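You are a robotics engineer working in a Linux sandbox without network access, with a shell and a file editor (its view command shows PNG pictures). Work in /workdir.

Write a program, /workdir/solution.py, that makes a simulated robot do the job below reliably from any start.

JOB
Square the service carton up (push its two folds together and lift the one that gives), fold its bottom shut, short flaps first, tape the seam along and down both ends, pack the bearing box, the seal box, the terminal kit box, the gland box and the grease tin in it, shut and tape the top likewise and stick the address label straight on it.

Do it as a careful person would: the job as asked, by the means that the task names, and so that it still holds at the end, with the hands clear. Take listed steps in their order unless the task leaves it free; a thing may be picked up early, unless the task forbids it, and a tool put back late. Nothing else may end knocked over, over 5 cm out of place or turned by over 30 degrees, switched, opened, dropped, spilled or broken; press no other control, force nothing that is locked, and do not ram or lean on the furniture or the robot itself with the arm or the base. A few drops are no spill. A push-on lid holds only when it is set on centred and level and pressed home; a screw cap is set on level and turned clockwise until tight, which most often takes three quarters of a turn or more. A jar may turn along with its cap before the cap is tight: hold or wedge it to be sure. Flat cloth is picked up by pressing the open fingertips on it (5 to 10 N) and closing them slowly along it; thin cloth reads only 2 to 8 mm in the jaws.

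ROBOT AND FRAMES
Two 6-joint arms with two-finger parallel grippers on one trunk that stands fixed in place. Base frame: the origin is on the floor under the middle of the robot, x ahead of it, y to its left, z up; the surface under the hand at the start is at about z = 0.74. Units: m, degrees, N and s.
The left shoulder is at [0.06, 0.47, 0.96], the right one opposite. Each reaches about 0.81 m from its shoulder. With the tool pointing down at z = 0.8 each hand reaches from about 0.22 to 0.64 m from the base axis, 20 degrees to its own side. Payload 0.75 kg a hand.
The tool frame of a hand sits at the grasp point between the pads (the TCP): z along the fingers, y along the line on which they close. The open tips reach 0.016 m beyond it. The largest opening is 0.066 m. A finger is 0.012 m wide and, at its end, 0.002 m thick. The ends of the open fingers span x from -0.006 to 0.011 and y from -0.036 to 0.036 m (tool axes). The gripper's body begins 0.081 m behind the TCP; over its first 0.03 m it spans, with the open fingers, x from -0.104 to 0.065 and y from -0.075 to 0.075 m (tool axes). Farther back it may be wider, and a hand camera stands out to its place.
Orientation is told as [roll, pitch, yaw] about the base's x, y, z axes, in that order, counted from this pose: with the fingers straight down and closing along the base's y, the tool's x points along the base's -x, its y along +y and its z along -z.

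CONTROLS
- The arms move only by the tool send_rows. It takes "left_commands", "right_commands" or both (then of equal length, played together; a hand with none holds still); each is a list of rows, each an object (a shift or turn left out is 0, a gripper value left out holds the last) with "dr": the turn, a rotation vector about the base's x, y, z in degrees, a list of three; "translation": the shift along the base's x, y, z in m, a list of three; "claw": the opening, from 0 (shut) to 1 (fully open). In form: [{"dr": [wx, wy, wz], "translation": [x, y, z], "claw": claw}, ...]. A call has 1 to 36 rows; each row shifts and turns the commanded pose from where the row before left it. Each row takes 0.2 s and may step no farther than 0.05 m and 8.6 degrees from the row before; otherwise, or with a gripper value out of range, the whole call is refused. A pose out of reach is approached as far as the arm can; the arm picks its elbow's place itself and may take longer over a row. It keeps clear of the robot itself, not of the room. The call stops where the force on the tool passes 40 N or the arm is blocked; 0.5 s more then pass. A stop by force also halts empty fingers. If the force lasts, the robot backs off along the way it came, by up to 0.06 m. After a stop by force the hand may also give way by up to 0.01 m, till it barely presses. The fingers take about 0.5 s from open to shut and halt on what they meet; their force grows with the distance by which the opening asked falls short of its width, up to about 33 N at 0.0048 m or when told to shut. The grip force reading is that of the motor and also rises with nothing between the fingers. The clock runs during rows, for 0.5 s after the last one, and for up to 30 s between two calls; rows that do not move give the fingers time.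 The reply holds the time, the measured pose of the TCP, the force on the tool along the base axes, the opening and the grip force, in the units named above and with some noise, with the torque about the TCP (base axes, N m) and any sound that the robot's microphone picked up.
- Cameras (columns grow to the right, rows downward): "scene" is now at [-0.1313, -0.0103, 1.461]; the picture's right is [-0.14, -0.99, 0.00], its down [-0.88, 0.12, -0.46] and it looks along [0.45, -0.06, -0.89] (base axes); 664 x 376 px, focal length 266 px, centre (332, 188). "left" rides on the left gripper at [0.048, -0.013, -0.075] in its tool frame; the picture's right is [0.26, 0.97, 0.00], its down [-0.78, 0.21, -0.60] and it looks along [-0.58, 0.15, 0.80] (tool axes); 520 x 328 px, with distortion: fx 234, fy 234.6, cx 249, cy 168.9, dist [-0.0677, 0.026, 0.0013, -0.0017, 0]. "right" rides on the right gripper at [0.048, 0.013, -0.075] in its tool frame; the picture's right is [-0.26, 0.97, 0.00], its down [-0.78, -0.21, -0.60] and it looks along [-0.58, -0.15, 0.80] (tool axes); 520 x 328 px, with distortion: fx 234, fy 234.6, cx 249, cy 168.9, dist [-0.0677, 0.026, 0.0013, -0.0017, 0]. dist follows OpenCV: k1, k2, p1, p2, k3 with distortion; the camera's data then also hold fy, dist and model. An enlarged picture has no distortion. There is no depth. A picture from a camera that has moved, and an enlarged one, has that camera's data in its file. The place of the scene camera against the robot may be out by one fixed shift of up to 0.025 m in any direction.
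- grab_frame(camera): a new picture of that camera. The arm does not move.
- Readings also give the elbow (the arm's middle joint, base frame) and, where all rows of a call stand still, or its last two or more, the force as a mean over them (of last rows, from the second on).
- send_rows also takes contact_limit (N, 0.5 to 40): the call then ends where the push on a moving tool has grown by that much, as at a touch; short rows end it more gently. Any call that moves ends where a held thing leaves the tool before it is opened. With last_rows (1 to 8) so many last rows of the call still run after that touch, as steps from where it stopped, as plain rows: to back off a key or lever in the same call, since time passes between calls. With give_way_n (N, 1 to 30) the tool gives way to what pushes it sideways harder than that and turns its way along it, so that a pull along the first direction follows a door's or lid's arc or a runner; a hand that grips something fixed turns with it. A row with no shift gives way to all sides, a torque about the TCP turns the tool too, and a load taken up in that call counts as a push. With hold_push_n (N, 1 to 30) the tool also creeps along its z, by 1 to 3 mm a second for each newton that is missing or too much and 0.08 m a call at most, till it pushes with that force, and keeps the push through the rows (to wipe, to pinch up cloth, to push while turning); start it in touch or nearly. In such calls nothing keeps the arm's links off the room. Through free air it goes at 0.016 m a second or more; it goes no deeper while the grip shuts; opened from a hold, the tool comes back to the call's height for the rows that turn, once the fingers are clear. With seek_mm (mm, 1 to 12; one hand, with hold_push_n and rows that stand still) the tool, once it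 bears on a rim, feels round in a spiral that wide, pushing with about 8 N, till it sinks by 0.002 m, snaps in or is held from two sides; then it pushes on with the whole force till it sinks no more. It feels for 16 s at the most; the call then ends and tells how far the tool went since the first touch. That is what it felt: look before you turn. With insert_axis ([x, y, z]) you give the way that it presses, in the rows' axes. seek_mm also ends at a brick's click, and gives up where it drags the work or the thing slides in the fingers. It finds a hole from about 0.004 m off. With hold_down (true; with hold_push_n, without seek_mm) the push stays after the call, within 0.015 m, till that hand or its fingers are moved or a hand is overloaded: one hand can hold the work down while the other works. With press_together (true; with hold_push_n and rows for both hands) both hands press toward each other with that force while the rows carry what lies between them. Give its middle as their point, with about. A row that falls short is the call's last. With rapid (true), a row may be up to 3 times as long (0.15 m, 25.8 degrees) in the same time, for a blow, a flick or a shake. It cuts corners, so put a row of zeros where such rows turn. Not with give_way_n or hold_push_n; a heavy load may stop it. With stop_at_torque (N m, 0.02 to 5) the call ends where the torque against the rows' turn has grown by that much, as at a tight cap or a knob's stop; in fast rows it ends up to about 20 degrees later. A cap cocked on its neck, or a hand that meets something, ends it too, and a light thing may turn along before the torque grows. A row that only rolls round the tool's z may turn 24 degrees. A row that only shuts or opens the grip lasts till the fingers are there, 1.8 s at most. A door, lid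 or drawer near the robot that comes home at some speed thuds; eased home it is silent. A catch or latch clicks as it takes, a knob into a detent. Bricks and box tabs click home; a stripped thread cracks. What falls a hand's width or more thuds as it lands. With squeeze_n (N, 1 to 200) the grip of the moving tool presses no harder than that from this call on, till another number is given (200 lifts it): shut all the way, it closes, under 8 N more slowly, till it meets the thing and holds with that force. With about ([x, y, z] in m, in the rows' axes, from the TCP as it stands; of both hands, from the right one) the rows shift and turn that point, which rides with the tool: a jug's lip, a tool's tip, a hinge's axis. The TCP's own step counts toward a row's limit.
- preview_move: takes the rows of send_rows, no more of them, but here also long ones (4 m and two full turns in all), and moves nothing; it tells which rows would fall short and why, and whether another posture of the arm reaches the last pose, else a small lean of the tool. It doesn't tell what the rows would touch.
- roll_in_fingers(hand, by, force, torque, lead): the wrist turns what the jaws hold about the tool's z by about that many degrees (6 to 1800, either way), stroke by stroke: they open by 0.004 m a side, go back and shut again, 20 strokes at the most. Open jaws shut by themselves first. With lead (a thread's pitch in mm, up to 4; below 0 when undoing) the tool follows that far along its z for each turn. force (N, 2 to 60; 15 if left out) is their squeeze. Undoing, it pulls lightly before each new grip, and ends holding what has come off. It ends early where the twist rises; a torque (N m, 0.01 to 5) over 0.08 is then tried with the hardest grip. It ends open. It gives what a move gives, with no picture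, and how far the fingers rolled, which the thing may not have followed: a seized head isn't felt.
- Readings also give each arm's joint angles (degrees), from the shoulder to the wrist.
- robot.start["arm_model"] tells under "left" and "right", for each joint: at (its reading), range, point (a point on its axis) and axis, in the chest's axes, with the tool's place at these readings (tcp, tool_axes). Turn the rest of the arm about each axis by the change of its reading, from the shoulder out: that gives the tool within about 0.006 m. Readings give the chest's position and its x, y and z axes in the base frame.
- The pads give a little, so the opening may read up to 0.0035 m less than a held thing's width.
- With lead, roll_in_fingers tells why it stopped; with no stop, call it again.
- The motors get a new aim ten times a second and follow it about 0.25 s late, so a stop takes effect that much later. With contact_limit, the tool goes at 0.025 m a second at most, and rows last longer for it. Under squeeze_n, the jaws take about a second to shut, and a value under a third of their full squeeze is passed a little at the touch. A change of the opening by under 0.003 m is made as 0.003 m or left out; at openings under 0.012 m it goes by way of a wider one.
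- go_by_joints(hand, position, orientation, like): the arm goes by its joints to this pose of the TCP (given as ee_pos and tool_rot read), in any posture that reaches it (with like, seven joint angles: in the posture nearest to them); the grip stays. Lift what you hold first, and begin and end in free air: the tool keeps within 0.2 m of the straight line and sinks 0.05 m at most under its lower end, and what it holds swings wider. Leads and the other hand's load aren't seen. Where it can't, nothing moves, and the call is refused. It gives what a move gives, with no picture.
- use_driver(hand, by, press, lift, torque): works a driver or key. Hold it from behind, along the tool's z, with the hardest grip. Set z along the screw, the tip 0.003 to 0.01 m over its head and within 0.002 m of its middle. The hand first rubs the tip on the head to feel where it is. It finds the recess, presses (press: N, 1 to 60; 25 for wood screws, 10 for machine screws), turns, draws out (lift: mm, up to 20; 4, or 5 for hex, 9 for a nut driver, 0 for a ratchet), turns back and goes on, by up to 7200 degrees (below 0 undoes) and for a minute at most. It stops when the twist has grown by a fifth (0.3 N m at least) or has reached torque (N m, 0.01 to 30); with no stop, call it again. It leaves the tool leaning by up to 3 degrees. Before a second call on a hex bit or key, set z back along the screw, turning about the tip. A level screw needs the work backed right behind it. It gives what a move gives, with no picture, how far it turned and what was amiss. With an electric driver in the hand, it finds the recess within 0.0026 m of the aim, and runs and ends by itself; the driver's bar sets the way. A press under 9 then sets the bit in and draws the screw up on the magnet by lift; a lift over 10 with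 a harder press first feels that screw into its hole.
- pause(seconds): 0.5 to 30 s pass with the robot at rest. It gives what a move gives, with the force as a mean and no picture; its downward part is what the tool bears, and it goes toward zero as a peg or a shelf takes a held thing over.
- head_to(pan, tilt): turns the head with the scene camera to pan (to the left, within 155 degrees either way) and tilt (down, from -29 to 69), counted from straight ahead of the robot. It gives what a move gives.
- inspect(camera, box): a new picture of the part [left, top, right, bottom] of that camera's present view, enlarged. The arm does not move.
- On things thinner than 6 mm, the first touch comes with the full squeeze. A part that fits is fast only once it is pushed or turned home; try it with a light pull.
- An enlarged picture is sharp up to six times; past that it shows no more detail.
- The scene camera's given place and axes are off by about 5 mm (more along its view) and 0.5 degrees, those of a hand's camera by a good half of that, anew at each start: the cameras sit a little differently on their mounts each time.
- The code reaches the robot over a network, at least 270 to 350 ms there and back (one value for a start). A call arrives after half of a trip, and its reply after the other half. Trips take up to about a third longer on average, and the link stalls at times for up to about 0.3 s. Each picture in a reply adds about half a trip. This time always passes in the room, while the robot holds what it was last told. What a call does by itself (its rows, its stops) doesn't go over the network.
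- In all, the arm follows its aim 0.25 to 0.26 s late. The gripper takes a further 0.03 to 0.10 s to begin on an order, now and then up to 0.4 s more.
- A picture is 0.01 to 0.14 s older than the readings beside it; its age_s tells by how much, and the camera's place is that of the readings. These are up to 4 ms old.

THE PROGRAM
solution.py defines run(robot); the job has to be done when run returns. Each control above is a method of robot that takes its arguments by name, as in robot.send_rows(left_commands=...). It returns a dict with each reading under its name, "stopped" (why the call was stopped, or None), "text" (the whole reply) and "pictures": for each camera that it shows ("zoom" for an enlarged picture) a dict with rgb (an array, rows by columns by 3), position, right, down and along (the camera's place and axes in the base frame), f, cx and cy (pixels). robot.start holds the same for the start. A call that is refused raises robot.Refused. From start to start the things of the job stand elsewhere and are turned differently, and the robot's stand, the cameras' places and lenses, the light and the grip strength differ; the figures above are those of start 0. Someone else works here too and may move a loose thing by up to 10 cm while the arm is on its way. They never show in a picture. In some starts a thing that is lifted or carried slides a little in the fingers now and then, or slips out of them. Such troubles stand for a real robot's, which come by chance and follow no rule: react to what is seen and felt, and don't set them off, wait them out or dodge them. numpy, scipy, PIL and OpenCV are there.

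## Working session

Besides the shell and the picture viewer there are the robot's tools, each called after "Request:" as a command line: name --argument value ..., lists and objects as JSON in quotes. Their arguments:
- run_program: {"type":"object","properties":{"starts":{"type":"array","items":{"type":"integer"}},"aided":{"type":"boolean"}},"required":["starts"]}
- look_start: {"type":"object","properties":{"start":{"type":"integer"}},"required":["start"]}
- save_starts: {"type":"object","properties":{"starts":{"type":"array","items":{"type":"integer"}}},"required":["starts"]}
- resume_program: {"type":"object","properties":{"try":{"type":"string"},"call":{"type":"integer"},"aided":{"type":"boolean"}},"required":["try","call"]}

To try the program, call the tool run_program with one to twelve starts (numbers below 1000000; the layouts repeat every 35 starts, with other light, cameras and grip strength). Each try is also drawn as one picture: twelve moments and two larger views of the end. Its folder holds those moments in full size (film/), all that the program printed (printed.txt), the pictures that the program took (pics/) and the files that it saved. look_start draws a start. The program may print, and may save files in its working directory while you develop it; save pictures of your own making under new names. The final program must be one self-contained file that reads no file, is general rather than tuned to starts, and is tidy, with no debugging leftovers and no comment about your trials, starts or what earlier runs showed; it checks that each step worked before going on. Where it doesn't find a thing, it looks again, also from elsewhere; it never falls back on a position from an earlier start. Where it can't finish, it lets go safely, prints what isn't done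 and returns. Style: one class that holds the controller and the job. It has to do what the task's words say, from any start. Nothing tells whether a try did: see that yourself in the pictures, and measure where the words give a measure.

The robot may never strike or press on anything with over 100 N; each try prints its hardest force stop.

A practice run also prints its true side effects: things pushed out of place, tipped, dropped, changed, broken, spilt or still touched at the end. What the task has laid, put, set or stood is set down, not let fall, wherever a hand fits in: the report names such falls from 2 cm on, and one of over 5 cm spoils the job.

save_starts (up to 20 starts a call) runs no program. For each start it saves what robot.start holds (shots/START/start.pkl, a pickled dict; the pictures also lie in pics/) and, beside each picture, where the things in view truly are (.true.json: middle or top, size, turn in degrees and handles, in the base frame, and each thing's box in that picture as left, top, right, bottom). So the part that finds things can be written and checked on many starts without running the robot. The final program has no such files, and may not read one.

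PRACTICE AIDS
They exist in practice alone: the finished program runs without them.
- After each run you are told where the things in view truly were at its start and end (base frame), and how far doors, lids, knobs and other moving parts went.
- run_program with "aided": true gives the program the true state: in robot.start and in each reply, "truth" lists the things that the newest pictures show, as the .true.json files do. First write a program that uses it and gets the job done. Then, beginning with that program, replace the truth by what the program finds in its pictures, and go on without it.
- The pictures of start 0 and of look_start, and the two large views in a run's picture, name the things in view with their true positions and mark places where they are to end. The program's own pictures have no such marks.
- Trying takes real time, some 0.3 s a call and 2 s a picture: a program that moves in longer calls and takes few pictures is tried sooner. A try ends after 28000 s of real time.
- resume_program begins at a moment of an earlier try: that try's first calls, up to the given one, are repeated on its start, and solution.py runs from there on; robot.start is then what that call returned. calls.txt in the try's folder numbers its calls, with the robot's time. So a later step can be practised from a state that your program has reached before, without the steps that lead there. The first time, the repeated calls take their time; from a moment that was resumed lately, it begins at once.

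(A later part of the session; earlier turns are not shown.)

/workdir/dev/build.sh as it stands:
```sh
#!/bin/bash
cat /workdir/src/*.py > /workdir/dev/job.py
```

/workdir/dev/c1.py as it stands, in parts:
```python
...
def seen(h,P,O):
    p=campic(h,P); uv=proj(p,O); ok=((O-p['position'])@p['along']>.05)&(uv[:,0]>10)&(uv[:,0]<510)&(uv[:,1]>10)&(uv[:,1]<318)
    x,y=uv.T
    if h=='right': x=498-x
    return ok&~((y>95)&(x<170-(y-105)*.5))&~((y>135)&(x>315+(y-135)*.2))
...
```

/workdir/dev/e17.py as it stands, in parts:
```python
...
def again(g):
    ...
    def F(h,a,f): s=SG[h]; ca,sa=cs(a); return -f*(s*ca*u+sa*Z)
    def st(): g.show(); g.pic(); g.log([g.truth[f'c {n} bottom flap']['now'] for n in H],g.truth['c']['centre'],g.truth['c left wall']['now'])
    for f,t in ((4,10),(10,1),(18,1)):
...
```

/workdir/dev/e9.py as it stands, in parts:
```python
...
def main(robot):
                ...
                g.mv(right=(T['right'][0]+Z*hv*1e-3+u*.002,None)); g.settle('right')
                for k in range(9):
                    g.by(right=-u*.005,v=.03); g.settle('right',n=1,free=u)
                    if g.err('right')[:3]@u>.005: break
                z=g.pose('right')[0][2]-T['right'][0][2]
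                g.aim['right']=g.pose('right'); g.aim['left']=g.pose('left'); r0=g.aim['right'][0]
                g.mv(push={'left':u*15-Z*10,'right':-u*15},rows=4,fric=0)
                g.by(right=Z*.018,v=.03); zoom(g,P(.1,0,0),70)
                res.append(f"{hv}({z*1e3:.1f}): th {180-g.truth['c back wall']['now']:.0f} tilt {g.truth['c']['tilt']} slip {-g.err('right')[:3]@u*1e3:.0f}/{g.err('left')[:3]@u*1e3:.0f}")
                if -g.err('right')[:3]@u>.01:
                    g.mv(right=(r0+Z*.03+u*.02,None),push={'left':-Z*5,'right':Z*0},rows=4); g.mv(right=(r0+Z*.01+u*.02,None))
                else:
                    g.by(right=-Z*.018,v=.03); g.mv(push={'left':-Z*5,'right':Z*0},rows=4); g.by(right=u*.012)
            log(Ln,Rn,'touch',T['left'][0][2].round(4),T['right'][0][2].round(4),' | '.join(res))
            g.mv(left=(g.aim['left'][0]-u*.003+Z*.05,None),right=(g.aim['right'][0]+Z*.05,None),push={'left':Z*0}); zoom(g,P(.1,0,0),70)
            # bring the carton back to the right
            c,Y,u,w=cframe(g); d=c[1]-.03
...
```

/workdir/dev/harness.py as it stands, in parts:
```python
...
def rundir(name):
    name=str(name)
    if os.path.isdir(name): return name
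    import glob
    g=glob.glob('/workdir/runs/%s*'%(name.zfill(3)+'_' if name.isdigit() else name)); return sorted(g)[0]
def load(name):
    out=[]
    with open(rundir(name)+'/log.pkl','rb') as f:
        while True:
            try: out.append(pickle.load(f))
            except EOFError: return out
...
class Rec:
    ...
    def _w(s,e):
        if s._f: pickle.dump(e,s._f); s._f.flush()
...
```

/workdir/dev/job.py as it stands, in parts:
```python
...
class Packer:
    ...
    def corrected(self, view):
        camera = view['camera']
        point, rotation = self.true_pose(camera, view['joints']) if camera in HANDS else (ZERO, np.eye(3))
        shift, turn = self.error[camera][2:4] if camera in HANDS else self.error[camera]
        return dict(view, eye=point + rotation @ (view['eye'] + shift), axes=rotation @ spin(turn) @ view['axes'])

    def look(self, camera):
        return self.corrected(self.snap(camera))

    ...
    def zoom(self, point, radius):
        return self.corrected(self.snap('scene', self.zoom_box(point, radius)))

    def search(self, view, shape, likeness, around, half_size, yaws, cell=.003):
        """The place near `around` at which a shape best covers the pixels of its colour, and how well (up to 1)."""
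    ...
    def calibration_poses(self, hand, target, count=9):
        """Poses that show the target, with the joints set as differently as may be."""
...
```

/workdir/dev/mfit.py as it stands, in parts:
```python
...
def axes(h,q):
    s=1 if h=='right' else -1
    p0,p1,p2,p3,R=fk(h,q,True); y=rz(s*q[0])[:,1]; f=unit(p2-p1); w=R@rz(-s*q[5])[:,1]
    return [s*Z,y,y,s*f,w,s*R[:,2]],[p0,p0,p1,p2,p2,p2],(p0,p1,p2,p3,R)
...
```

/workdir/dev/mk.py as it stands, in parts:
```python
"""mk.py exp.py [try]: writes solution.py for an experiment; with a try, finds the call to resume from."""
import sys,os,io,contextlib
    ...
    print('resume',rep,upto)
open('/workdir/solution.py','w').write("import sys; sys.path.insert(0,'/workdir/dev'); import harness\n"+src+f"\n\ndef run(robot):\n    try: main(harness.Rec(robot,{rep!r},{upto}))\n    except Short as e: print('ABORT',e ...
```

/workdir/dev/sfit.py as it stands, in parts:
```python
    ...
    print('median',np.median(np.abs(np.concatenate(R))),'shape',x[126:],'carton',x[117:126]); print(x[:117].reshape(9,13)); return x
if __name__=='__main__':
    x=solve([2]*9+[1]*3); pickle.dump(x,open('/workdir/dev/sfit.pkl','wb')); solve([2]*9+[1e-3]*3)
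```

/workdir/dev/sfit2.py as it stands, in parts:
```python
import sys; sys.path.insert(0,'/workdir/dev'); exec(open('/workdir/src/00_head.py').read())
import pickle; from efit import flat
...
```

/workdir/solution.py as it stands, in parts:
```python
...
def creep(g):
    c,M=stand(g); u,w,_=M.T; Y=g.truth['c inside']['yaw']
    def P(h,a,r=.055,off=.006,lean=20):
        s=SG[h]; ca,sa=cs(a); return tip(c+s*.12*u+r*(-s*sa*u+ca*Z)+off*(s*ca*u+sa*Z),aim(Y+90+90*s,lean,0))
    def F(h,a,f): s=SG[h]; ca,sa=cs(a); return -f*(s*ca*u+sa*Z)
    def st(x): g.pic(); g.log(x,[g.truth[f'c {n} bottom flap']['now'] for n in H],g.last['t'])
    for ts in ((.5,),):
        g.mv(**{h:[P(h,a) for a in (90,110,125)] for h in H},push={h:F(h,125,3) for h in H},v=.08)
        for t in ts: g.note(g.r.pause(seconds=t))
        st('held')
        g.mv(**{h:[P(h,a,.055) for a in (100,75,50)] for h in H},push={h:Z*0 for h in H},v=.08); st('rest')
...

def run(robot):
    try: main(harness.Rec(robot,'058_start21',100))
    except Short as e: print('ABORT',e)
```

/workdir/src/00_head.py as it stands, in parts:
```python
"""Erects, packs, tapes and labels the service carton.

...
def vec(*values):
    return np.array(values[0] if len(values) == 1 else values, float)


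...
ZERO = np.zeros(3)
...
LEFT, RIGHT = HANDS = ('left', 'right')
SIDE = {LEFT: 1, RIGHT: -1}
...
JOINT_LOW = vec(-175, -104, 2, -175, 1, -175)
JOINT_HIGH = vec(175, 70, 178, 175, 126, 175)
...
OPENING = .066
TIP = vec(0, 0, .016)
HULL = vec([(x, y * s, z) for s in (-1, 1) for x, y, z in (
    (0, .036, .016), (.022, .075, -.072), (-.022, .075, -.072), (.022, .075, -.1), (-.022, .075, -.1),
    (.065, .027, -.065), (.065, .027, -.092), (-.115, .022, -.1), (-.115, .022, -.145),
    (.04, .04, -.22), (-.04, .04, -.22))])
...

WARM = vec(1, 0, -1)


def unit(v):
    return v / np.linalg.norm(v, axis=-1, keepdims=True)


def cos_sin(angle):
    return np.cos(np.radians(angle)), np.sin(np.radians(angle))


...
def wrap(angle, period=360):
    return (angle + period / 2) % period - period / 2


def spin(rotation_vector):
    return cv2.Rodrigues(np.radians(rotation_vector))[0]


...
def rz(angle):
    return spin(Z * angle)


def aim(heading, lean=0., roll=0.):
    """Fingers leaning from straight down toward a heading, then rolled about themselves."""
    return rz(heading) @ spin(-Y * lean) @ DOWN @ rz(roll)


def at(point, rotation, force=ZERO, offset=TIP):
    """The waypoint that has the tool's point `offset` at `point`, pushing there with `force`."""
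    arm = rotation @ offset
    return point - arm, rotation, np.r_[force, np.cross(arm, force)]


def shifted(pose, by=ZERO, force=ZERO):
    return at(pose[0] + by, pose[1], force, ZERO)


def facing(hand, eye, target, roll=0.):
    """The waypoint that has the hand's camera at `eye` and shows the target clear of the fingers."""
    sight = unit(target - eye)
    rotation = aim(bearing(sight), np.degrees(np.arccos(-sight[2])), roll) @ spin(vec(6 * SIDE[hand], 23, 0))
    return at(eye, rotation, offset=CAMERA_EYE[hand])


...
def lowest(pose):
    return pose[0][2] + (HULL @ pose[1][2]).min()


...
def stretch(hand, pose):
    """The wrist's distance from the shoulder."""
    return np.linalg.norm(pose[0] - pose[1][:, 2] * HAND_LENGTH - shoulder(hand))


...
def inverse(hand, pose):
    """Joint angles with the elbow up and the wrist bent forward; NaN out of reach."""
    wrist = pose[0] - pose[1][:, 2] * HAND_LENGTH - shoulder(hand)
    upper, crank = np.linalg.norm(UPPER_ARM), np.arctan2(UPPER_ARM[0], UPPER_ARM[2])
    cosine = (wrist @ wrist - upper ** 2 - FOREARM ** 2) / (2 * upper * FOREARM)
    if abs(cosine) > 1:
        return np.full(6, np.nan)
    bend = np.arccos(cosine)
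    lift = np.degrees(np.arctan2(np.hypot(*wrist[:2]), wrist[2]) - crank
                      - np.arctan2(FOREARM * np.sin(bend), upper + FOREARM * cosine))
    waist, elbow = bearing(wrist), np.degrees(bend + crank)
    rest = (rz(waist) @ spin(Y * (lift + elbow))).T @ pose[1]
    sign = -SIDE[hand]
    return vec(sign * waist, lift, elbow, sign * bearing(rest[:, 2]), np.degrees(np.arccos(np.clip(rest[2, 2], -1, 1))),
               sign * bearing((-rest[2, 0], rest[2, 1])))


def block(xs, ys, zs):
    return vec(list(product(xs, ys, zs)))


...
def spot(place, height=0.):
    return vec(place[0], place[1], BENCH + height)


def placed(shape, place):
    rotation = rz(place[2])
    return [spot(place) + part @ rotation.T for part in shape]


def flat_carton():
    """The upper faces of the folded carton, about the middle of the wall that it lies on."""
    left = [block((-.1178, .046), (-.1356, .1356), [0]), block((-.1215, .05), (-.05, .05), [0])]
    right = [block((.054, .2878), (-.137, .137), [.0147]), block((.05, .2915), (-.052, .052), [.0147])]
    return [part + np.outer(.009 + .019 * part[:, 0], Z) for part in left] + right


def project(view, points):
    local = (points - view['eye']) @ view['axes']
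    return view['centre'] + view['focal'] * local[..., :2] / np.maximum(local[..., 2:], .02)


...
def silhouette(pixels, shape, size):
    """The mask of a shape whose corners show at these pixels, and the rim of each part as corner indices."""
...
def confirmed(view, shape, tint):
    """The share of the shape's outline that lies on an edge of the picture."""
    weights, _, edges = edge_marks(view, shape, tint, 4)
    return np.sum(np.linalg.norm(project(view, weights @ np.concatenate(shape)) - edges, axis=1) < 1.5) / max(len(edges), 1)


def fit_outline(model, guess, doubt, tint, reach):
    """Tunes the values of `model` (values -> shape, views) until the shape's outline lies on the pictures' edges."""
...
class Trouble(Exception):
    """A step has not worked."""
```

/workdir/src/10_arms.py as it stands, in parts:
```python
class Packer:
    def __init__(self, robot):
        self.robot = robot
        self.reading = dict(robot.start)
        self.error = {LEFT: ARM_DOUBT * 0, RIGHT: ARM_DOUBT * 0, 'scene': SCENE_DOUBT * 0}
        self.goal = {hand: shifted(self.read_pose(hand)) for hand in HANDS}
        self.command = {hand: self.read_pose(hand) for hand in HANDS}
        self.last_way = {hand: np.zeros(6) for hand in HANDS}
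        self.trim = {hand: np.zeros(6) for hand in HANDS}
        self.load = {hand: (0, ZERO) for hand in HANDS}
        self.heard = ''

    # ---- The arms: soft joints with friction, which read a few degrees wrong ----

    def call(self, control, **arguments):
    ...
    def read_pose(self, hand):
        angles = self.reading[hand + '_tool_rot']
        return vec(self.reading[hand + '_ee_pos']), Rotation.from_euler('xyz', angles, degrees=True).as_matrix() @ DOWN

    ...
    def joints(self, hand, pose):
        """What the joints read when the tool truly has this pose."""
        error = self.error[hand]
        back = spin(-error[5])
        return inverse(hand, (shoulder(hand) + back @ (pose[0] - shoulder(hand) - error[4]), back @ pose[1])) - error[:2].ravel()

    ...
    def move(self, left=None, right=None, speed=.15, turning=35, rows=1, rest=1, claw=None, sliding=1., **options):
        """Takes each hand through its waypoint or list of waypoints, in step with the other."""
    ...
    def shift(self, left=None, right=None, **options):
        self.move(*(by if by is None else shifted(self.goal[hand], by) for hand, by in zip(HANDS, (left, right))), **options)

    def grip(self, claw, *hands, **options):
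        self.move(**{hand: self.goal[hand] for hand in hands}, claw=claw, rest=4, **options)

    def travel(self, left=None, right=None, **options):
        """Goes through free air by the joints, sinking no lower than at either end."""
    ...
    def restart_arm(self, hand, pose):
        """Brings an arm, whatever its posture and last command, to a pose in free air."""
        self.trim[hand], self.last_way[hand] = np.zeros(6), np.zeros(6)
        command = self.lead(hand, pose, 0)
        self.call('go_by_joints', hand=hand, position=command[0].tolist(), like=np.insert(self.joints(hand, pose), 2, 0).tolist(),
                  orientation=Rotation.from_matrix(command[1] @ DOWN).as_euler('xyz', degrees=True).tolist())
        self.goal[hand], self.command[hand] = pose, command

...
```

```bash
cd /workdir
python3 - <<'E'
s=open('/workdir/src/00_head.py').read()
s=s.replace('''WARM = vec(1, 0, -1)
''','''HALF_CARTON = vec(.122, .087, 0)                    # to the middle of the walls
FLAP = .086
RIM_ON_FLAPS, RIM_ON_BOTTOM = .187, .104            # height of the long flaps' creases
SITE = vec(.39, -.05, -25)                          # where both hands reach the carton best

WARM = vec(1, 0, -1)
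''')
s=s.replace('''def project(view, points):''','''def lying_carton(slant):
    part = block((-.124, .124), (-.136, .136), (0, .177))
    return [part + np.outer(part[:, 2] * np.radians(slant), X)]


def standing_carton(rim, flaps):
    """The carton with its upper flaps (at -u, +u, -w, +w) folded in by these angles from upright."""
    shape = [block((-.124, .124), (-.089, .089), (0, rim - .002))]
    for wall, angle in zip((-X, X, -Y, Y), flaps):
        half = np.where(wall, .002, HALF_CARTON - .005)
        flap = block((-half[0], half[0]), (-half[1], half[1]), (0, FLAP))
        shape.append(flap @ spin(np.cross(wall, Z) * angle).T + crease(wall, rim))
    return shape


def crease(wall, rim):
    return wall * HALF_CARTON + Z * (rim - .004 * abs(wall[0]))


def project(view, points):''')
open('/workdir/src/00_head.py','w').write(s)
s=open('/workdir/src/10_arms.py').read()
s=s.replace("        self.heard = ''\n","""        self.heard = ''
        self.overview = None
        self.carton, self.rim, self.site = None, RIM_ON_FLAPS, SITE
""")
open('/workdir/src/10_arms.py','w').write(s)
E
cat > src/30_erect.py <<'E'

    # ---- The carton ----

    def on_carton(self, point, rotation, force=ZERO, offset=TIP):
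        """A waypoint given in the carton's axes."""
        turn = rz(self.carton[2])
        return at(spot(self.carton) + turn @ point, turn @ rotation, turn @ force, offset)

    def on_flap(self, wall, angle, rotation, radius=.06, gap=.005, push=0., aside=ZERO, offset=TIP):
        """A waypoint off the outer face of an upper flap that is folded in by `angle`."""
        c, s = cos_sin(angle)
        normal = wall * c + Z * s
        point = crease(wall, self.rim) + (Z * c - wall * s) * radius + normal * gap + aside
        return self.on_carton(point, rotation, -normal * push, offset)

    def carton_point(self, hand, offset=TIP):
        """Where a point of the tool is, in the carton's axes."""
        point, rotation = self.pose(hand)
        return (point + rotation @ offset - spot(self.carton)) @ rz(self.carton[2])

    def lookout(self, hand):
        return facing(hand, vec(.27, .33 * SIDE[hand], 1.17), spot(self.site, .08))

    def park(self, *hands):
        self.travel(**{hand: self.lookout(hand) for hand in hands or HANDS}, claw=1)

    def find_carton(self, shape, guess, doubt):
        """Updates the carton's place from the lookouts, and gives the values that set its shape."""
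        self.park()
        for reach in (20, 35):
            views = [self.zoom(spot(self.carton, .1), .22), self.look(LEFT), self.look(RIGHT)]
            values = fit_outline(lambda values: (placed(shape(values[3:]), values), views), np.r_[self.carton, guess],
                                 np.r_[.02, .02, 6, doubt], WARM, reach)
            shares = sorted(confirmed(view, placed(shape(values[3:]), values), WARM) for view in views)
            self.drawn('carton', views, placed(shape(values[3:]), values), values, shares)  #dev
            if shares[1] > .35:
                self.carton = values[:3]
                return values[3:]
            self.carton = self.search(self.look('scene'), shape(guess), tan, self.carton, (.2, .2),
                                      self.carton[2] + np.arange(-40, 41, 4))[0]
        raise Trouble('the carton is not seen as it should be')

    def find_standing(self, short, long, doubt=12):
        return self.find_carton(lambda flaps: standing_carton(self.rim, flaps), vec(short, short, long, long), [doubt] * 4)

    def find_flat(self):
        self.overview = self.snap('scene')
        place, match = self.search(self.corrected(self.overview), flat_carton(), tan, vec(.45, 0), (.35, .6),
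                                   range(-135, -44, 3), .004)
        self.log('flat', place, match)  #dev
        if match < .4:
            raise Trouble('the flat carton is not in sight')
        return place

    def calibrate(self):
        """Learns the arms' and the cameras' errors from pictures of the flat carton."""
        for hand in HANDS:
            self.restart_arm(hand, at(vec(.25, .45 * SIDE[hand], 1.08), aim(-30 * SIDE[hand], 15)))
        self.call('head_to', pan=0, tilt=55)
        place = self.find_flat()
        middle = placed([vec([[.085, 0, .01]])], place)[0][0]
        views = [self.snap('scene', self.zoom_box(middle, .2))]
        for hand in HANDS:
            for pose in self.calibration_poses(hand, middle):
                self.travel(**{hand: pose}, claw=1, rest=3)
                views.append(self.snap(hand))
            self.park(hand)
        self.carton, shares = self.fit_errors(place, views)
        self.log('calibrated', self.carton, np.round(shares, 2), self.error)  #dev
        if shares[0] < .4 or np.median(shares) < .5:
            raise Trouble('the pictures of the flat carton do not agree')

    def square_up(self):
        """Pushes the two folds together, lifts the right one and takes it well past square, as the card springs back."""
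        pusher, finger = aim(180, 20, 90), vec(0, -.02, .016)

        def swing(angle):
            c, s = cos_sin(angle)
            return vec(c - 1, 0, s - .035) * .17

        def opened(angle, force, lean=22, slide=0., lift=0., press=0.):
            push = -unit(X * .41 + swing(angle)) * force
            return (self.on_carton(stop + vec(slide, 0, lift), aim(0, lean), -push * X - Z * 8 * (lift == 0)),
                    self.on_carton(fold + swing(angle) + X * slide, pusher, push - Z * press, finger))

        def span():
            return np.linalg.norm(self.carton_point(RIGHT, finger) - self.carton_point(LEFT))

        self.travel(self.on_carton(vec(-.133, 0, .12), aim(0, 22)), self.on_carton(vec(.306, 0, .12), pusher, offset=finger),
                    claw={LEFT: .3, RIGHT: .6})
        self.shift(-Z * .11, -Z * .11, speed=.08)
        self.feel(*HANDS)
        beside, stop = self.goal[RIGHT], self.carton_point(LEFT)
        self.log('bench', stop, self.carton_point(RIGHT, finger))  #dev
        u = rz(self.carton[2]) @ X
        for hover in (.009, .0105, .0075, .009, .012, .006):
            self.move(self.on_carton(stop, aim(0, 22), -Z * 5), shifted(beside, Z * hover))
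            self.settle(RIGHT)
            for _ in range(14):
                self.shift(right=-u * .004, speed=.03)
                self.settle(RIGHT, rounds=1, free=u)
                if self.lag(RIGHT) @ u < -.006:
                    break
            stop, fold = self.carton_point(LEFT), self.carton_point(RIGHT, finger)
            self.move(*opened(2, 16), rows=4, sliding=0)
            flat = span()
            self.note('pushed', stop, fold, flat)  #dev
            for angle, force in ((6, 18), (13, 15), (20, 11), (30, 7)):
                self.move(*opened(angle, force), rows=4, speed=.05)
                self.note('angle', angle, span() - flat, self.carton_point(RIGHT, finger) - fold - swing(angle), picture=angle > 15)  #dev
            if -.019 < span() - flat < -.006:
                break
            self.move(*opened(2, 6), speed=.05)
            self.move(right=shifted(beside, Z * .03))
        else:
            raise Trouble('the carton does not open')
        for stage in ((42, 5, 24), (55, 4, 28), (60, 4, 32, 0, .005), (68, 3, 40, .04, .007), (77, 3, 47, .08, .009),
                      (86, 3, 52, .11, .01), (88, 2, 52, .11, .01, 7)):
            self.move(*opened(*stage), rows=4, speed=.05)
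        self.note('upright')  #dev

        def corner(angle, force, press):
            return self.on_carton(fold + swing(88) + swing(angle) - swing(90) + vec(.114, 0, -.002), aim(180, 6, 90),
                                  -X * force - Z * press, vec(0, -OPENING / 2, .016))

        self.move(right=corner(90, 2, 8), claw=1, rows=3)
        self.move([self.on_carton(stop + vec(.08, 0, .04), aim(0, 50)), self.on_carton(stop + vec(-.04, 0, .16), aim(0, 50))])
        self.move(right=[corner(*stage) for stage in ((100, 1.5, 7), (110, 1, 5), (120, 0, 4), (130, 0, 4), (137, 0, 5))],
                  rows=3, speed=.05)
        self.call('pause', seconds=5)
        self.note('over')  #dev
        self.move(right=[corner(angle, 0, 0) for angle in (127, 117, 107, 97)], speed=.06)
        self.shift(right=u * .02 + Z * .03)
        self.shift(right=u * .06 + Z * .05)
        self.carton = self.carton + np.r_[u[:2] * .11, 0]
        self.slant, = self.find_carton(lambda slant: lying_carton(*slant), [8], [10])
        if abs(self.slant) > 30:
            raise Trouble('the carton has not stayed open')

    def stand_up(self):
        """Takes the open carton by its short bottom flaps and stands it, bottom up, on its top flaps."""
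        start, upright = self.carton, vec(*self.site[:2], -90)

        def holding(hand, tip, lift=0., back=0., slant=0.):
            c, s = cos_sin(tip)
            along, across = spin(Y * slant) @ Z, spin(Y * slant) @ X * -SIDE[hand]
            flap = spin(along * SIDE[hand] * -30 * np.clip((tip - 30) / 45, 0, 1)) @ -Y
            fingers = -flap * np.sin(np.radians(62)) - along * np.cos(np.radians(62))
            body = spin(-X * tip)
            rotation = body @ np.c_[np.cross(np.cross(fingers, -along), fingers), np.cross(fingers, -along), fingers]
            point = vec(-.122 * SIDE[hand], -.047, 0) + flap * .059 + along * .04 - fingers * back
            middle = vec(np.radians(slant) * .087, 0, .089 * c + .137 * s + lift)
            place = start + (upright - start) * (min(1, tip / 35), min(1, tip / 35), tip / 90)
            return at(spot(place) + rz(place[2]) @ (middle + body @ point), rz(place[2]) @ unit(rotation.T).T)

        def both(*stages, **options):
            self.move(*([holding(hand, *stage) for stage in stages] for hand in HANDS), **options)

        self.travel(*(holding(hand, 0, .05, .08, self.slant) for hand in HANDS), claw=.8)
        both((0, 0, .06, self.slant))
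        self.settle(*HANDS)
        both((0, 0, 0, self.slant), speed=.06)
        self.settle(*HANDS)
        self.grip(0, *HANDS)
        self.note('gripped', self.opening(LEFT), self.opening(RIGHT))  #dev
        self.load = dict.fromkeys(HANDS, (.6, ZERO))
        both((0, .04), speed=.08)
        both((15, .04), (30, .04), (45, .04), (60, .03), (75, .025), (90, .02), turning=30)
        self.load = dict.fromkeys(HANDS, (0, ZERO))
        self.note('stood', self.opening(LEFT), self.opening(RIGHT))  #dev
        both((90, 0), speed=.04)
        self.feel(*HANDS, lag=.003)
        self.grip(.5, *HANDS)
        both((90, 0, .06), (90, .04, .08))
        self.carton = upright
        self.find_standing(-15, 0)

    def fold_short_bottom_flaps(self):
        """Folds both at once, and holds them far past square until their creases have set."""
        def both(angles, push=0., gap=.004, **options):
            self.move(*([self.on_flap(-X * SIDE[hand], angle, aim(90 - 90 * SIDE[hand], 20), .058, gap, push)
                         for angle in angles] for hand in HANDS), **options)

        self.travel(*(shifted(self.on_flap(-X * SIDE[hand], -45, aim(90 - 90 * SIDE[hand], 20)), Z * .08) for hand in HANDS))
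        both([-45])
        self.settle(*HANDS)
        both((-20, 0, 20, 40, 65, 90), speed=.05)
        both((105, 120, 135, 145), 4, speed=.05)
        self.call('pause', seconds=20)
        self.note('short')  #dev
        both((120, 90, 70, 50), speed=.08)
        self.shift(vec(0, .04, .07), vec(0, -.04, .07))
        self.find_standing(90, 0, 5)

    def turn_lengthwise(self):
        """Takes the carton by its front flap and turns it till the seam points away from the robot."""
        def holding(share, lift=0.):
            place = self.carton + (self.site - self.carton) * share
            return at(spot(place, self.rim + .056 + lift) - rz(place[2]) @ Y * HALF_CARTON[1], aim(place[2], -15 * (1 - share)))

        self.travel(right=holding(0, .05), claw=.7)
        self.settle(RIGHT)
        self.move(right=holding(0), speed=.06)
        self.grip(0, RIGHT)
        self.move(right=[holding(share, .005) for share in np.linspace(0, 1, 7)] + [holding(1)], turning=25)
        self.grip(.6, RIGHT)
        self.move(right=holding(1, .06))
        self.carton = self.site
        self.find_standing(90, 0, 5)

    def fold_long_bottom_flaps(self):
        """Folds one after the other, each while the other hand backs the carton up."""
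        rotations = {LEFT: aim(-90, 55), RIGHT: aim(90, 45)}

        def flap(hand, angle, radius=.066, gap=.004, push=0.):
            return self.on_flap(Y * SIDE[hand], angle, rotations[hand], radius, gap, push)

        def fold(hand, other, height):
            for angle, push in ((0, 0), (15, 6), (30, 6), (50, 5), (70, 4), (86, 4)):
                self.move(**{hand: flap(hand, angle, push=push), other: flap(other, 0, height, .003, push * cos_sin(angle)[0])},
                          speed=.04, rows=3)
            self.note('long', self.lag(hand))  #dev

        self.travel(flap(LEFT, 0, .1, .06), flap(RIGHT, 0, .11, .06))
        self.move(flap(LEFT, -20), flap(RIGHT, 0, .025, .025))
        self.settle(*HANDS)
        fold(LEFT, RIGHT, .025)
        self.move([flap(LEFT, 70), flap(LEFT, 40), flap(LEFT, 0, .04, .02), flap(LEFT, 0, -.012, .02)],
                  [flap(RIGHT, 0, .025, .015), flap(RIGHT, 0, gap=.012)])
        fold(RIGHT, LEFT, -.012)
        self.move([flap(LEFT, 0, -.012, .03), flap(LEFT, 0, .1, .04)],
                  [flap(RIGHT, 70), flap(RIGHT, 40), flap(RIGHT, 0, .1, .04)], speed=.1)
        self.find_standing(90, 48)

    def hold_flaps(self):
        """Brings both long flaps down and leaves the left hand's fingers on them, one on each."""
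        def left(angle, gap=.008, push=0.):
            return self.on_flap(Y, angle, aim(0, 40), .06, gap, push, vec(-.03, -OPENING / 2, 0))

        def right(angle, radius=.06, gap=.008, push=0.):
            return self.on_flap(-Y, angle, aim(90, 45), radius, gap, push, X * .07)

        self.travel(shifted(left(45, .04), Z * .03), right(0, .1, .03), claw={LEFT: 1, RIGHT: .4})
        self.move(left(45, .04), right(45, gap=.02))
        self.settle(*HANDS)
        self.move(right=[right(angle, push=(angle - 30) / 10) for angle in (45, 60, 75, 90)], speed=.05)
        self.move([left(angle, push=(angle - 30) / 6) for angle in (45, 60, 75, 90)], speed=.05)
        self.move(right=[right(90, gap=.03), right(0, .1, .06)])
        self.note('held', self.carton_point(LEFT))  #dev
        self.park(RIGHT)
E
cat > src/90_run.py <<'E'

    # ---- The job ----

    def steps(self):
        return [('find the carton', self.calibrate),
                ('square the carton up', self.square_up),
                ('stand it bottom up', self.stand_up),
                ('fold the short bottom flaps', self.fold_short_bottom_flaps),
                ('turn it lengthwise', self.turn_lengthwise),
                ('fold the long bottom flaps', self.fold_long_bottom_flaps),
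                ('hold the bottom shut', self.hold_flaps)]
E
cat > dev/wrap.py <<'E'


import sys; sys.path.insert(0,'/workdir/dev')
import harness, pickle, os, time, traceback
np.set_printoptions(precision=3,suppress=True,linewidth=250)
def fmt(a):
    if isinstance(a,dict): return ' '.join(f'{k}:{fmt(v)}' for k,v in a.items())
    if isinstance(a,(np.ndarray,list,tuple)): return '['+' '.join(fmt(x) for x in np.ravel(a))+']'
    if isinstance(a,(float,np.floating)): return f'{a*1e3:.0f}m' if .02<abs(a)<1.3 else f'{a*1e3:.1f}m' if abs(a)<=.02 else f'{a:.1f}'
    return str(a)
class Dev(Packer):
    out=None; truth={}; pictures=True; folder='.'
    def log(s,*a):
        if Dev.out and s.robot.n>=s.robot._quiet: print(f'[{s.robot.n}]',*map(fmt,a),file=Dev.out,flush=True)
    def call(s,control,**kw):
        r=Packer.call(s,control,**kw)
        for t in r.get('truth') or []: Dev.truth[t['name'].replace('service carton','c').strip()]=t
        if r.get('heard'): s.log('heard',r['heard'])
        if r['stopped'] or 'out of reach' in r['text']: s.log('STOP',r['stopped'],[l for l in r['text'].split('\n') if 'reach' in l or 'clear' in l][:2])
        return r
    def state(s):
        o=[]; T=Dev.truth
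        if 'c inside' in T: o.append('in '+fmt(vec(*T['c inside']['top'],T['c inside']['yaw'])))
        if 'c' in T: o.append('c '+fmt(vec(*T['c']['centre'],T['c']['yaw'],T['c']['tilt'])))
        return ' '.join(o+sorted(''.join(w[0] for w in n.split()[1:3])+f"={t['now']:.0f}" for n,t in T.items() if n.startswith('c ') and 'now' in t and n not in('c back wall','c left wall')))
    def note(s,*a,picture=True,at=None,radius=.22):
        if picture and Dev.pictures: s.zoom(spot(s.carton,.1) if at is None else at,radius)
        s.log(*a,'| lag',s.lag(LEFT),s.lag(RIGHT),*(['|',s.state()] if picture else []))
    def thing(s,name):
        t=Dev.truth.get(name); return t and vec(*t['centre'],t['yaw'],t['tilt'])
    def drawn(s,name,views,shape,*a):
        s.log(name,*a,'|',s.state() if name=='carton' else s.thing(name))
        if not Dev.out or s.robot.n<s.robot._quiet: return
        ims=[]
        for v in views:
            im=np.nan_to_num(v['rgb'])[:,:,::-1].astype('u1').copy(); px=project(v,np.concatenate(shape))
            for rim in silhouette(px,shape,im.shape[:2])[1]: cv2.polylines(im,[(px[rim]*16).astype('i4')],True,(255,0,255),1,cv2.LINE_AA,4)
            ims.append(cv2.resize(im,(int(im.shape[1]*328/im.shape[0]),328)))
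        cv2.imwrite(f"{Dev.folder}/fit_{s.robot.n:04d}_{name.split()[0]}.png",np.hstack(ims))
def drive(robot,replay=None,first=0,upto=0,last=99,quiet=None):
    "first: step to begin with, from the checkpoint of the try 'replay'; calls up to 'upto' are replayed"
    R=harness.Rec(robot,replay,upto); R._quiet=upto if quiet is None else quiet; s=Dev(R)
    if replay:
        d=harness.rundir(replay); ck=pickle.load(open(d+'/check.pkl','rb')); n,state,Dev.truth=pickle.loads(ck[first]); s.__dict__.update(state); R.n=n
        ck={k:v for k,v in ck.items() if k<=first}
        for e in R._log[1:n+1]: R._w(e)
    else: ck={}
    drive.R=R; drive.s=s; steps=s.steps()
    for i,(name,step) in list(enumerate(steps))+[(len(steps),('end',None))]:
        if i<first: continue
        ck[i]=pickle.dumps((R.n,{k:v for k,v in s.__dict__.items() if k!='robot'},Dev.truth))
        if robot: pickle.dump(ck,open('check.pkl','wb'))
        if i>last or not step: break
        s.log('STEP',i,name,'t',s.reading['t'])
        try: step()
        except Trouble as e:
            s.log('TROUBLE',e,traceback.format_exc().split('\n')[3:12:2] if 0 else [f.lineno for f in traceback.extract_tb(e.__traceback__)]); print('TROUBLE',name,e)
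            if robot: s.snap('scene')
            return
    s.log('END t',s.reading['t'])
E
cat > dev/go.py <<'E'
"""go.py [try first_step [max_call]] [-l last_step] [-x extra.py]: writes solution.py; with a try, finds the call to resume from."""
import sys,os,subprocess
sys.path.insert(0,'/workdir/dev'); import harness
a=sys.argv[1:]; opt=lambda k,d:(a.pop(a.index(k)+1),a.remove(k))[0] if k in a else d
last=int(opt('-l',99)); extra=opt('-x',None); show=opt('-s',None)
subprocess.run('/workdir/dev/build.sh'); src=open('/workdir/dev/job.py').read()+open('/workdir/dev/wrap.py').read()+(open(extra).read() if extra else '')
rep=None; first=upto=0
if a:
    rep=os.path.basename(harness.rundir(a[0])); first=int(a[1]); g={'__name__':'x'}; exec(compile(src,'solution','exec'),g)
    if show: g['Dev'].out=sys.stdout; g['Dev'].folder='/workdir/dev/fits'; os.makedirs('/workdir/dev/fits',exist_ok=True)
    try: g['drive'](None,rep,first,int(a[2]) if len(a)>2 else 10**9,last,quiet=int(show or 0)); upto=g['drive'].R.n
    except harness.Mismatch as m: upto=m.args[0]; print(m.args)
    except AttributeError as e:
        if 'NoneType' not in str(e): raise
        upto=int(a[2])
    print('resume',rep,upto)
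else: compile(src,'solution','exec')
if not show: open('/workdir/solution.py','w').write(src+f"\n\ndef run(robot):\n    Dev.out=open('dbg.txt','w'); drive(robot,{rep!r},{first},{upto},{last})\n")
E
cat > dev/last.sh <<'E'
#!/bin/bash
# last.sh [npics] [cols] [scale] [lines] [try]: the newest try's log, and a montage of its last pictures
d=$(ls -d /workdir/runs/${5}*/ | sort -V | tail -1); echo $d
tail -n ${4:-40} $d/dbg.txt | cut -c1-260
[ "${1:-6}" != 0 ] && python3 /workdir/dev/mont.py /workdir/dev/v.png ${2:-3} ${3:-0.8} $(ls $d/pics/*.png | sort -V | tail -${1:-6})
true
E
cat > dev/dry.py <<'E'
"""Kinematic dry run: every step on a robot that follows exactly, over all known layouts; reports reach and joint margins."""
import sys,glob,json,subprocess; sys.path.insert(0,'/workdir/dev'); subprocess.run('/workdir/dev/build.sh')
from job import *
np.set_printoptions(precision=3,suppress=True,linewidth=250)
import pickle
def layouts():
    out={}
    for s in range(25):
        T={}
        for f in glob.glob(f'/workdir/shots/{s}/pics/*.true.json'):
            j=json.load(open(f))
            for t in (j if isinstance(j,list) else j.get('things',j.get('truth'))): T[t['name']]=t
        out[s]=T
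    return out
class Dry(Packer):
    def __init__(s,T):
        class R: start={h+k:v for h in HANDS for k,v in(('_ee_pos',[.3,.3*SIDE[h],1.05]),('_tool_rot',[0,0,0]))}
        Packer.__init__(s,R); s.T=T; s.seen={}; s.step=''; s.pushed=dict.fromkeys(HANDS,ZERO); s.jaws=dict.fromkeys(HANDS,.066)
    def log(s,*a,**k): pass
    note=drawn=log
    def call(s,*a,**k): return {}
    def pose(s,h): return s.goal[h][:2]
    def opening(s,h): return .004
    def lead(s,h,w,way):
        q=s.joints(h,w); m=np.minimum(q-JOINT_LOW,JOINT_HIGH-q); r=s.seen.setdefault((s.step,h),[0,999,0,0]); r[0]=max(r[0],stretch(h,w))
        if np.isnan(q).any(): raise Trouble(f'{h} out of reach {w[0]} {stretch(h,w):.3f}')
        if m.min()<r[1]: r[1:3]=m.min(),(m.argmin()+1)*np.sign(q[m.argmin()]-60)
        r[3]=max(r[3],(w[0]+HULL@w[1].T)[:,0].max()); return w[:2]
    def send(s,ticks,claws,options):
        for h,st in ticks[-1].items(): s.goal[h],s.last_way[h],s.command[h]=st
    def settle(s,*a,**k): pass
    def feel(s,*a,**k): pass
    def find_carton(s,shape,guess,doubt): s.park(); return vec(guess)
    def find_flat(s): t=s.T['service carton']; return vec(*t['centre'][:2],t['yaw'])
    def snap(s,*a): return None
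    def zoom_box(s,*a): return None
    def fit_errors(s,p,v): return p,[1]
    def lag(s,h): return rz(s.carton[2])@X*-.007 if s.step.startswith('square') else ZERO
if __name__=='__main__':
    import importlib,os
    if os.path.exists('/workdir/dev/dry_more.py'): exec(open('/workdir/dev/dry_more.py').read())
    worst={}; only=[int(x) for x in sys.argv[2:]]; first=int(sys.argv[1]) if len(sys.argv)>1 else 0
    for n,T in layouts().items():
        if 'service carton' not in T or (only and n not in only): continue
        s=Dry(T)
        for i,(name,step) in enumerate(s.steps()):
            s.step=name
            try: step()
            except Trouble as e:
                import traceback; print(n,name,e,[f.lineno for f in traceback.extract_tb(e.__traceback__)][1:3]); break
        names=[x[0] for x in s.steps()]
        for k,r in s.seen.items():
            if names.index(k[0])<first: continue
            w=worst.setdefault(k,[(0,),(999,),(0,)]); w[0]=max(w[0],(round(r[0],3),n)); w[1]=min(w[1],(round(r[1]),int(r[2]),n)); w[2]=max(w[2],(round(r[3],2),n))
    for k,w in worst.items(): print(f'{k[0]:32}{k[1]:6}','stretch %.3f (%d)'%w[0],'margin %d q%d (%d)'%w[1],'x %.2f (%d)'%w[2])
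E
head -c 600 shots/3/pics/000_scene.true.json; echo; time python3 dev/dry.py
```

```text
{"time_s": 0.0, "things": [{"name": "service carton", "centre": [0.383, -0.044, 0.742], "size": [0.24, 0.101, 0.004], "yaw": -78.0, "tilt": 0, "foot_top_z": [0.74, 0.743]}, {"name": "bearing box", "centre": [0.301, 0.198, 0.757], "size": [0.052, 0.052, 0.034], "yaw": -79.0, "tilt": 0, "foot_top_z": [0.74, 0.774], "box": [274, 228, 296, 253]}, {"name": "service carton inside", "top": [0.34, -0.054, 0.828], "size": [0.228, 0.158], "yaw": -78.0}, {"name": "seal box", "centre": [0.471, 0.362, 0.752], "size": [0.045, 0.06, 0.024], "yaw": 91.0, "tilt": 0, "foot_top_z": [0.74, 0.764], "box": [237, 17
1 stand it bottom up left out of reach [0.47  0.139 1.061] 0.614 [720, 703]
3 stand it bottom up a pose is out of reach [705, 410]
4 stand it bottom up left out of reach [0.47  0.139 1.061] 0.614 [720, 703]
5 stand it bottom up left out of reach [0.47  0.139 1.061] 0.614 [720, 703]
6 stand it bottom up left out of reach [0.47  0.139 1.061] 0.614 [720, 703]
7 stand it bottom up left out of reach [0.47  0.139 1.061] 0.614 [720, 703]
8 stand it bottom up left out of reach [0.47  0.139 1.061] 0.614 [720, 703]
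9 stand it bottom up left out of reach [0.47  0.139 1.061] 0.614 [720, 703]
11 stand it bottom up left out of reach [0.47  0.139 1.061] 0.614 [720, 703]
12 stand it bottom up left out of reach [0.47  0.139 1.061] 0.614 [720, 703]
13 stand it bottom up left out of reach [0.47  0.139 1.061] 0.614 [720, 703]
14 stand it bottom up left out of reach [0.47  0.139 1.061] 0.614 [720, 703]
15 stand it bottom up left out of reach [0.47  0.139 1.061] 0.614 [720, 703]
16 stand it bottom up left out of reach [0.47  0.139 1.061] 0.614 [720, 703]
18 stand it bottom up left out of reach [0.47  0.139 1.061] 0.614 [720, 703]
20 stand it bottom up left out of reach [0.47  0.139 1.061] 0.614 [720, 703]
21 stand it bottom up left out of reach [0.47  0.139 1.061] 0.614 [720, 703]
22 square the carton up right out of reach [0.439 0.    0.926] 0.608 [674, 370]
23 stand it bottom up left out of reach [0.47  0.139 1.061] 0.614 [720, 703]
24 stand it bottom up left out of reach [0.47  0.139 1.061] 0.614 [720, 703]
find the carton                 left   stretch 0.565 (8) margin 14 q6 (7) x 0.64 (15)
find the carton                 right  stretch 0.564 (9) margin 14 q-5 (22) x 0.64 (9)
square the carton up            left   stretch 0.553 (16) margin 8 q2 (14) x 0.59 (22)
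square the carton up            right  stretch 0.608 (22) margin 13 q-2 (9) x 0.60 (18)
stand it bottom up              left   stretch 0.614 (24) margin 4 q2 (7) x 0.64 (24)
stand it bottom up              right  stretch 0.568 (24) margin -1 q6 (7) x 0.64 (24)
real	0m14.948s
user	0m14.784s
sys	0m0.127s
```

```bash
cd /workdir; python3 - <<'E'
import sys; sys.path.insert(0,'/workdir/dev')
from dry import *
L=layouts()
for n,T in L.items():
    t=T.get('service carton'); 
    if not t: print(n,'-'); continue
    c=vec(t['centre']); M=rz(t['yaw'])
    f=lambda k:('%5.0f%5.0f'%tuple(((vec(T[k]['centre'])-c)@M)[:2]*1e3) if k in T else ' '*10)
    print('%2d %.3f %6.3f %4.0f |'%(n,c[0],c[1],t['yaw']),'|'.join(f(k) for k in('bearing box','seal box','terminal kit box','gland box','grease tin','label feeder','red tape gun')), T.get('red tape gun',{}).get('yaw'),T.get('label feeder',{}).get('yaw'))
E
```

```text
0 -
 1 0.436 -0.015  -88 |  -407 -152| -262 -145| -267  -35| -343  -14|  369 -193|          |           None None
2 -
 3 0.383 -0.044  -78 |  -254  -30| -379  170| -195   58| -384   22|  268 -185|          |           None None
 4 0.403  0.017  -98 |   -37 -173| -201 -126| -207  -11| -310  -58|  366  -71| -196  163|           None -82.0
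 5 0.438 -0.051  -90 |  -205  -27| -346   -9| -250  116| -394  160|  352   32| -262  252|           None -82.0
 6 0.417 -0.001  -99 |  -252  -42| -384   14| -112  183| -340 -144|  334  -63| -328  182|           None -96.0
 7 0.382 -0.019  -77 |  -305  112| -284    8|  -62  204| -192   -9|  334 -153|          |           None None
 8 0.360  0.010  -90 |  -212  -37| -317   12| -215   92| -363  133|  338  -51|          |           None None
 9 0.416  0.115  -93 |  -176 -135| -385    8| -182   10| -292 -152|  388 -140|          |           None None
10 -
11 0.340 -0.015  -90 |  -190 -110| -372  -16| -180   36| -276  -85|  355 -120| -245  176|           None -90.0
12 0.446  0.031 -102 |  -198 -220| -350 -145| -231  -75| -284 -236|  396  -97| -244   67|           None -114.0
13 0.406 -0.011  -78 |  -183  -11| -357  -14| -244   93| -323  101|  346 -169| -220  278|           None -70.0
14 0.490 -0.065  -90 |  -228  -77| -365  -97| -345   10| -362  115|  355 -120|          |           None None
15 0.420  0.103  -98 |  -176   15| -223 -127| -328   37| -275  -51|  343   34| -196  146|           None -114.0
16 0.490 -0.065  -90 |  -186 -154| -357  103| -228    1| -375 -105|  355 -120|          |           None None
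17 -
18 0.387  0.022  -74 |  -207  -61| -380   36| -204  109| -329  134|  212 -195|          |           None None
19 -
20 0.355 -0.041  -84 |  -276    5| -298  109| -184   94| -445   14|  318 -134|          |           None None
21 0.440  0.035  -90 |  -191  -22| -301   34| -375 -124| -170 -118|  355 -120| -245  176|           None -90.0
22 0.468  0.151 -101 |  -130 -167| -229 -187| -196  -75| -330  -97|  392  -88|          |           None None
23 0.390  0.035  -90 |  -260 -128| -370  -81| -176  -32| -355   54|  355 -120| -245  176|           None -90.0
24 0.440  0.035  -90 |  -215 -134| -385  -60| -177   47| -318 -140|  355 -120| -245  176|           None -90.0
```

```bash
cd /workdir; cat > dev/dry1.py <<'E'
"""dry1.py start step: prints the waypoints of one step"""
import sys,os; sys.path.insert(0,'/workdir/dev')
from dry import *
if os.path.exists('/workdir/dev/dry_more.py'): exec(open('/workdir/dev/dry_more.py').read())
s=Dry(layouts()[int(sys.argv[1])]); k=int(sys.argv[2]); mv=s.move; tv=s.travel; depth=[0]
def show(tag,left,right):
    for h,r in zip(HANDS,(left,right)):
        if r is None: continue
        r=r if isinstance(r,list) else [r]
        for w in (r if len(r)<9 else r[-1:]): print(tag,sys._getframe(2).f_lineno,h[0],w[0].round(3),'%.3f'%stretch(h,w),np.nan_to_num(s.joints(h,w)).round().astype(int),'low %.3f'%lowest(w))
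def move(left=None,right=None,**kw):
    if s.on and not depth[0]: show('m',left,right)
    mv(left,right,**kw)
def travel(left=None,right=None,**kw):
    if s.on: show('T',left,right)
    depth[0]=1; tv(left,right,**kw); depth[0]=0
s.move=move; s.travel=travel
for i,(name,step) in enumerate(s.steps()[:k+1]):
    s.step=name; s.on=i==k
    try: step()
    except Trouble as e: print(name,e); break
E
python3 dev/dry1.py 3 2; python3 dev/dry1.py 7 2
```

```text
T 705 l [ 0.199 -0.095  0.963] 0.623 [0 0 0 0 0 0] low 0.933
T 705 r [ 0.25  -0.334  0.963] 0.131 [ 77 -44 166 -78  52 121] low 0.933
stand it bottom up a pose is out of reach
T 705 l [ 0.199 -0.074  0.963] 0.604 [ 93  66  19 -62 110  86] low 0.933
T 705 r [ 0.254 -0.311  0.963] 0.145 [ 77 -37 164 -82  50 126] low 0.933
m 703 l [ 0.216 -0.068  0.904] 0.592 [ 91  63  36 -59 102  98] low 0.874
m 703 r [ 0.271 -0.306  0.904] 0.125 [  70  -14  168 -112   49  161] low 0.874
m 703 l [ 0.266 -0.053  0.876] 0.576 [ 86  60  47 -60  93 103] low 0.846
m 703 r [ 0.321 -0.29   0.876] 0.158 [  54    3  161 -136   50  176] low 0.846
m 401 l [ 0.266 -0.053  0.876] 0.576 [ 86  60  47 -60  93 103] low 0.846
m 401 r [ 0.321 -0.29   0.876] 0.158 [  54    3  161 -136   50  176] low 0.846
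m 703 l [ 0.262 -0.034  0.917] 0.547 [ 87  48  62 -60  89 113] low 0.890
m 703 r [ 0.317 -0.272  0.917] 0.187 [  62   -7  155 -110   45  146] low 0.890
m 703 l [0.275 0.007 0.978] 0.519 [ 82  31  73 -47  82 102] low 0.967
m 703 l [0.295 0.048 1.027] 0.515 [ 73  20  75 -32  82  86] low 1.013
m 703 l [0.325 0.078 1.058] 0.509 [ 61  12  77 -12  77  63] low 1.038
m 703 l [0.362 0.095 1.057] 0.519 [47 14 73 11 78 40] low 1.031
m 703 l [0.401 0.109 1.039] 0.536 [35 23 67 30 86 25] low 1.008
m 703 l [0.438 0.109 1.007] 0.580 [ 30  42  45  39 103  28] low 0.977
m 703 r [ 0.321 -0.233  0.978] 0.286 [ 61 -15 135 -58  41  89] low 0.967
m 703 r [ 0.331 -0.194  1.027] 0.389 [ 57  -8 111 -28  58  60] low 1.013
m 703 r [ 0.355 -0.19   1.058] 0.448 [45 -3 96 -4 68 33] low 1.038
m 703 r [ 0.384 -0.198  1.057] 0.485 [33  6 85 15 80 17] low 1.031
m 703 r [ 0.413 -0.208  1.039] 0.510 [23 17 77 30 91  9] low 1.008
m 703 r [ 0.438 -0.209  1.007] 0.541 [ 20  30  65  36 102  15] low 0.977
m 703 l [0.438 0.109 0.987] 0.574 [ 30  42  49  39 100  26] low 0.957
m 703 r [ 0.438 -0.209  0.987] 0.533 [ 20  31  68  36 100  13] low 0.957
m 401 l [0.438 0.109 0.987] 0.574 [ 30  42  49  39 100  26] low 0.957
m 401 r [ 0.438 -0.209  0.987] 0.533 [ 20  31  68  36 100  13] low 0.957
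m 703 l [0.466 0.135 1.033] 0.601 [ 26  50  26  42 114  33] low 1.003
m 703 l [0.475 0.144 1.089] 0.628 [0 0 0 0 0 0] low 1.058
m 703 r [ 0.466 -0.235  1.033] 0.568 [ 16  35  52  37 111  17] low 1.003
m 703 r [ 0.475 -0.244  1.089] 0.598 [ 15  41  30  42 124  27] low 1.058
stand it bottom up left out of reach [0.47  0.139 1.061] 0.614
```

```bash
cd /workdir; python3 - <<'E'
s=open('/workdir/src/30_erect.py').read()
a=s.index("        def opened(angle, force, lean=22"); b=s.index("        def span():")
s=s[:a]+'''        def opened(angle, force, climb=0., slid=0., press=0.):
            c, s = cos_sin(angle)
            push, along = -unit(X * .41 + swing(angle)) * force, X * slide * slid
            backing = (vec(.01 + climb * c - .009 * s, 0, .004 + climb * s + .009 * c), vec(s, 0, -c) * force) if climb else (
                ZERO, -push * X - Z * 8)
            return (self.on_carton(stop + along + backing[0], aim(0, 22 + max(0, angle - 30) / 6), backing[1]),
                    self.on_carton(fold + along + swing(angle), pusher, push - Z * press, finger))

'''+s[b:]
s=s.replace("        pusher, finger = aim(180, 20, 90), vec(0, -.02, .016)\n","        pusher, finger = aim(180, 20, 90), vec(0, -.02, .016)\n        slide = np.clip(self.carton[1] + .045, .04, .17)\n")
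s=s.replace("""        for stage in ((42, 5, 24), (55, 4, 28), (60, 4, 32, 0, .005), (68, 3, 40, .04, .007), (77, 3, 47, .08, .009),
                      (86, 3, 52, .11, .01), (88, 2, 52, .11, .01, 7)):
            self.move(*opened(*stage), rows=4, speed=.05)
""","""        for stage in ((42, 5), (52, 4), (54, 3, .01), (58, 3, .035), (64, 3, .06), (75, 3, .06, .5), (86, 3, .06, 1),
                      (88, 2, .06, 1, 7)):
            self.move(*opened(*stage), rows=4, speed=.05)
            self.note('open', stage[0])  #dev
""").replace("        self.note('upright')  #dev\n","")
s=s.replace("""vec(.114, 0, -.002), aim(180, 6, 90),
""","""vec(slide + .004, 0, -.002), spin(X * 20) @ aim(180, 6, 90),
""")
s=s.replace("""        self.move([self.on_carton(stop + vec(.08, 0, .04), aim(0, 50)), self.on_carton(stop + vec(-.04, 0, .16), aim(0, 50))])
""","""        self.shift(left=Z * .05 - u * .14)
""")
s=s.replace("np.r_[u[:2] * .11, 0]","np.r_[u[:2] * slide, 0]")
s=s.replace("vec(*self.site[:2], -90)","vec(self.site[0] - .025, self.site[1] + .015, -90)")
s=s.replace("SIDE[hand] * -30 * np.clip((tip - 30) / 45, 0, 1)","SIDE[hand] * -40 * np.clip((tip - 30) / 50, 0, 1)")
s=s.replace("""        both((90, 0, .06), (90, .04, .08))
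""","""        self.shift(vec(0, .03, .035), vec(0, -.03, .035))
        self.shift(vec(0, .05, .02), vec(0, -.05, .02))
""")
s=s.replace("holding(hand, 0, .05, .08, self.slant)","holding(hand, 0, .03, .07, self.slant)")
open('/workdir/src/30_erect.py','w').write(s)
s=open('/workdir/src/30_erect.py').read()
s=s.replace("""        self.log('calibrated'""","""        self.site = vec(max(SITE[0], self.carton[0] - .05), *SITE[1:])
        self.log('calibrated'""")
open('/workdir/src/30_erect.py','w').write(s)
E
python3 dev/dry.py
```

```text
find the carton                 left   stretch 0.565 (8) margin 14 q6 (7) x 0.64 (15)
find the carton                 right  stretch 0.564 (9) margin 14 q-5 (22) x 0.64 (9)
square the carton up            left   stretch 0.546 (16) margin 16 q-5 (18) x 0.58 (22)
square the carton up            right  stretch 0.562 (22) margin 25 q-5 (4) x 0.60 (18)
stand it bottom up              left   stretch 0.571 (16) margin 20 q5 (14) x 0.63 (16)
stand it bottom up              right  stretch 0.548 (16) margin 5 q6 (3) x 0.63 (16)
fold the short bottom flaps     left   stretch 0.547 (16) margin 36 q-2 (14) x 0.49 (16)
fold the short bottom flaps     right  stretch 0.510 (16) margin 40 q5 (1) x 0.49 (16)
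turn it lengthwise              right  stretch 0.569 (16) margin 25 q5 (14) x 0.52 (16)
turn it lengthwise              left   stretch 0.430 (24) margin 43 q5 (1) x 0.38 (22)
fold the long bottom flaps      left   stretch 0.596 (16) margin 16 q-2 (14) x 0.63 (16)
fold the long bottom flaps      right  stretch 0.437 (24) margin 19 q-5 (1) x 0.48 (16)
hold the bottom shut            left   stretch 0.533 (16) margin 36 q-2 (14) x 0.47 (16)
hold the bottom shut            right  stretch 0.457 (16) margin 27 q-5 (1) x 0.54 (16)
```

```bash
cd /workdir; python3 dev/go.py
```

```text
(no output)
```

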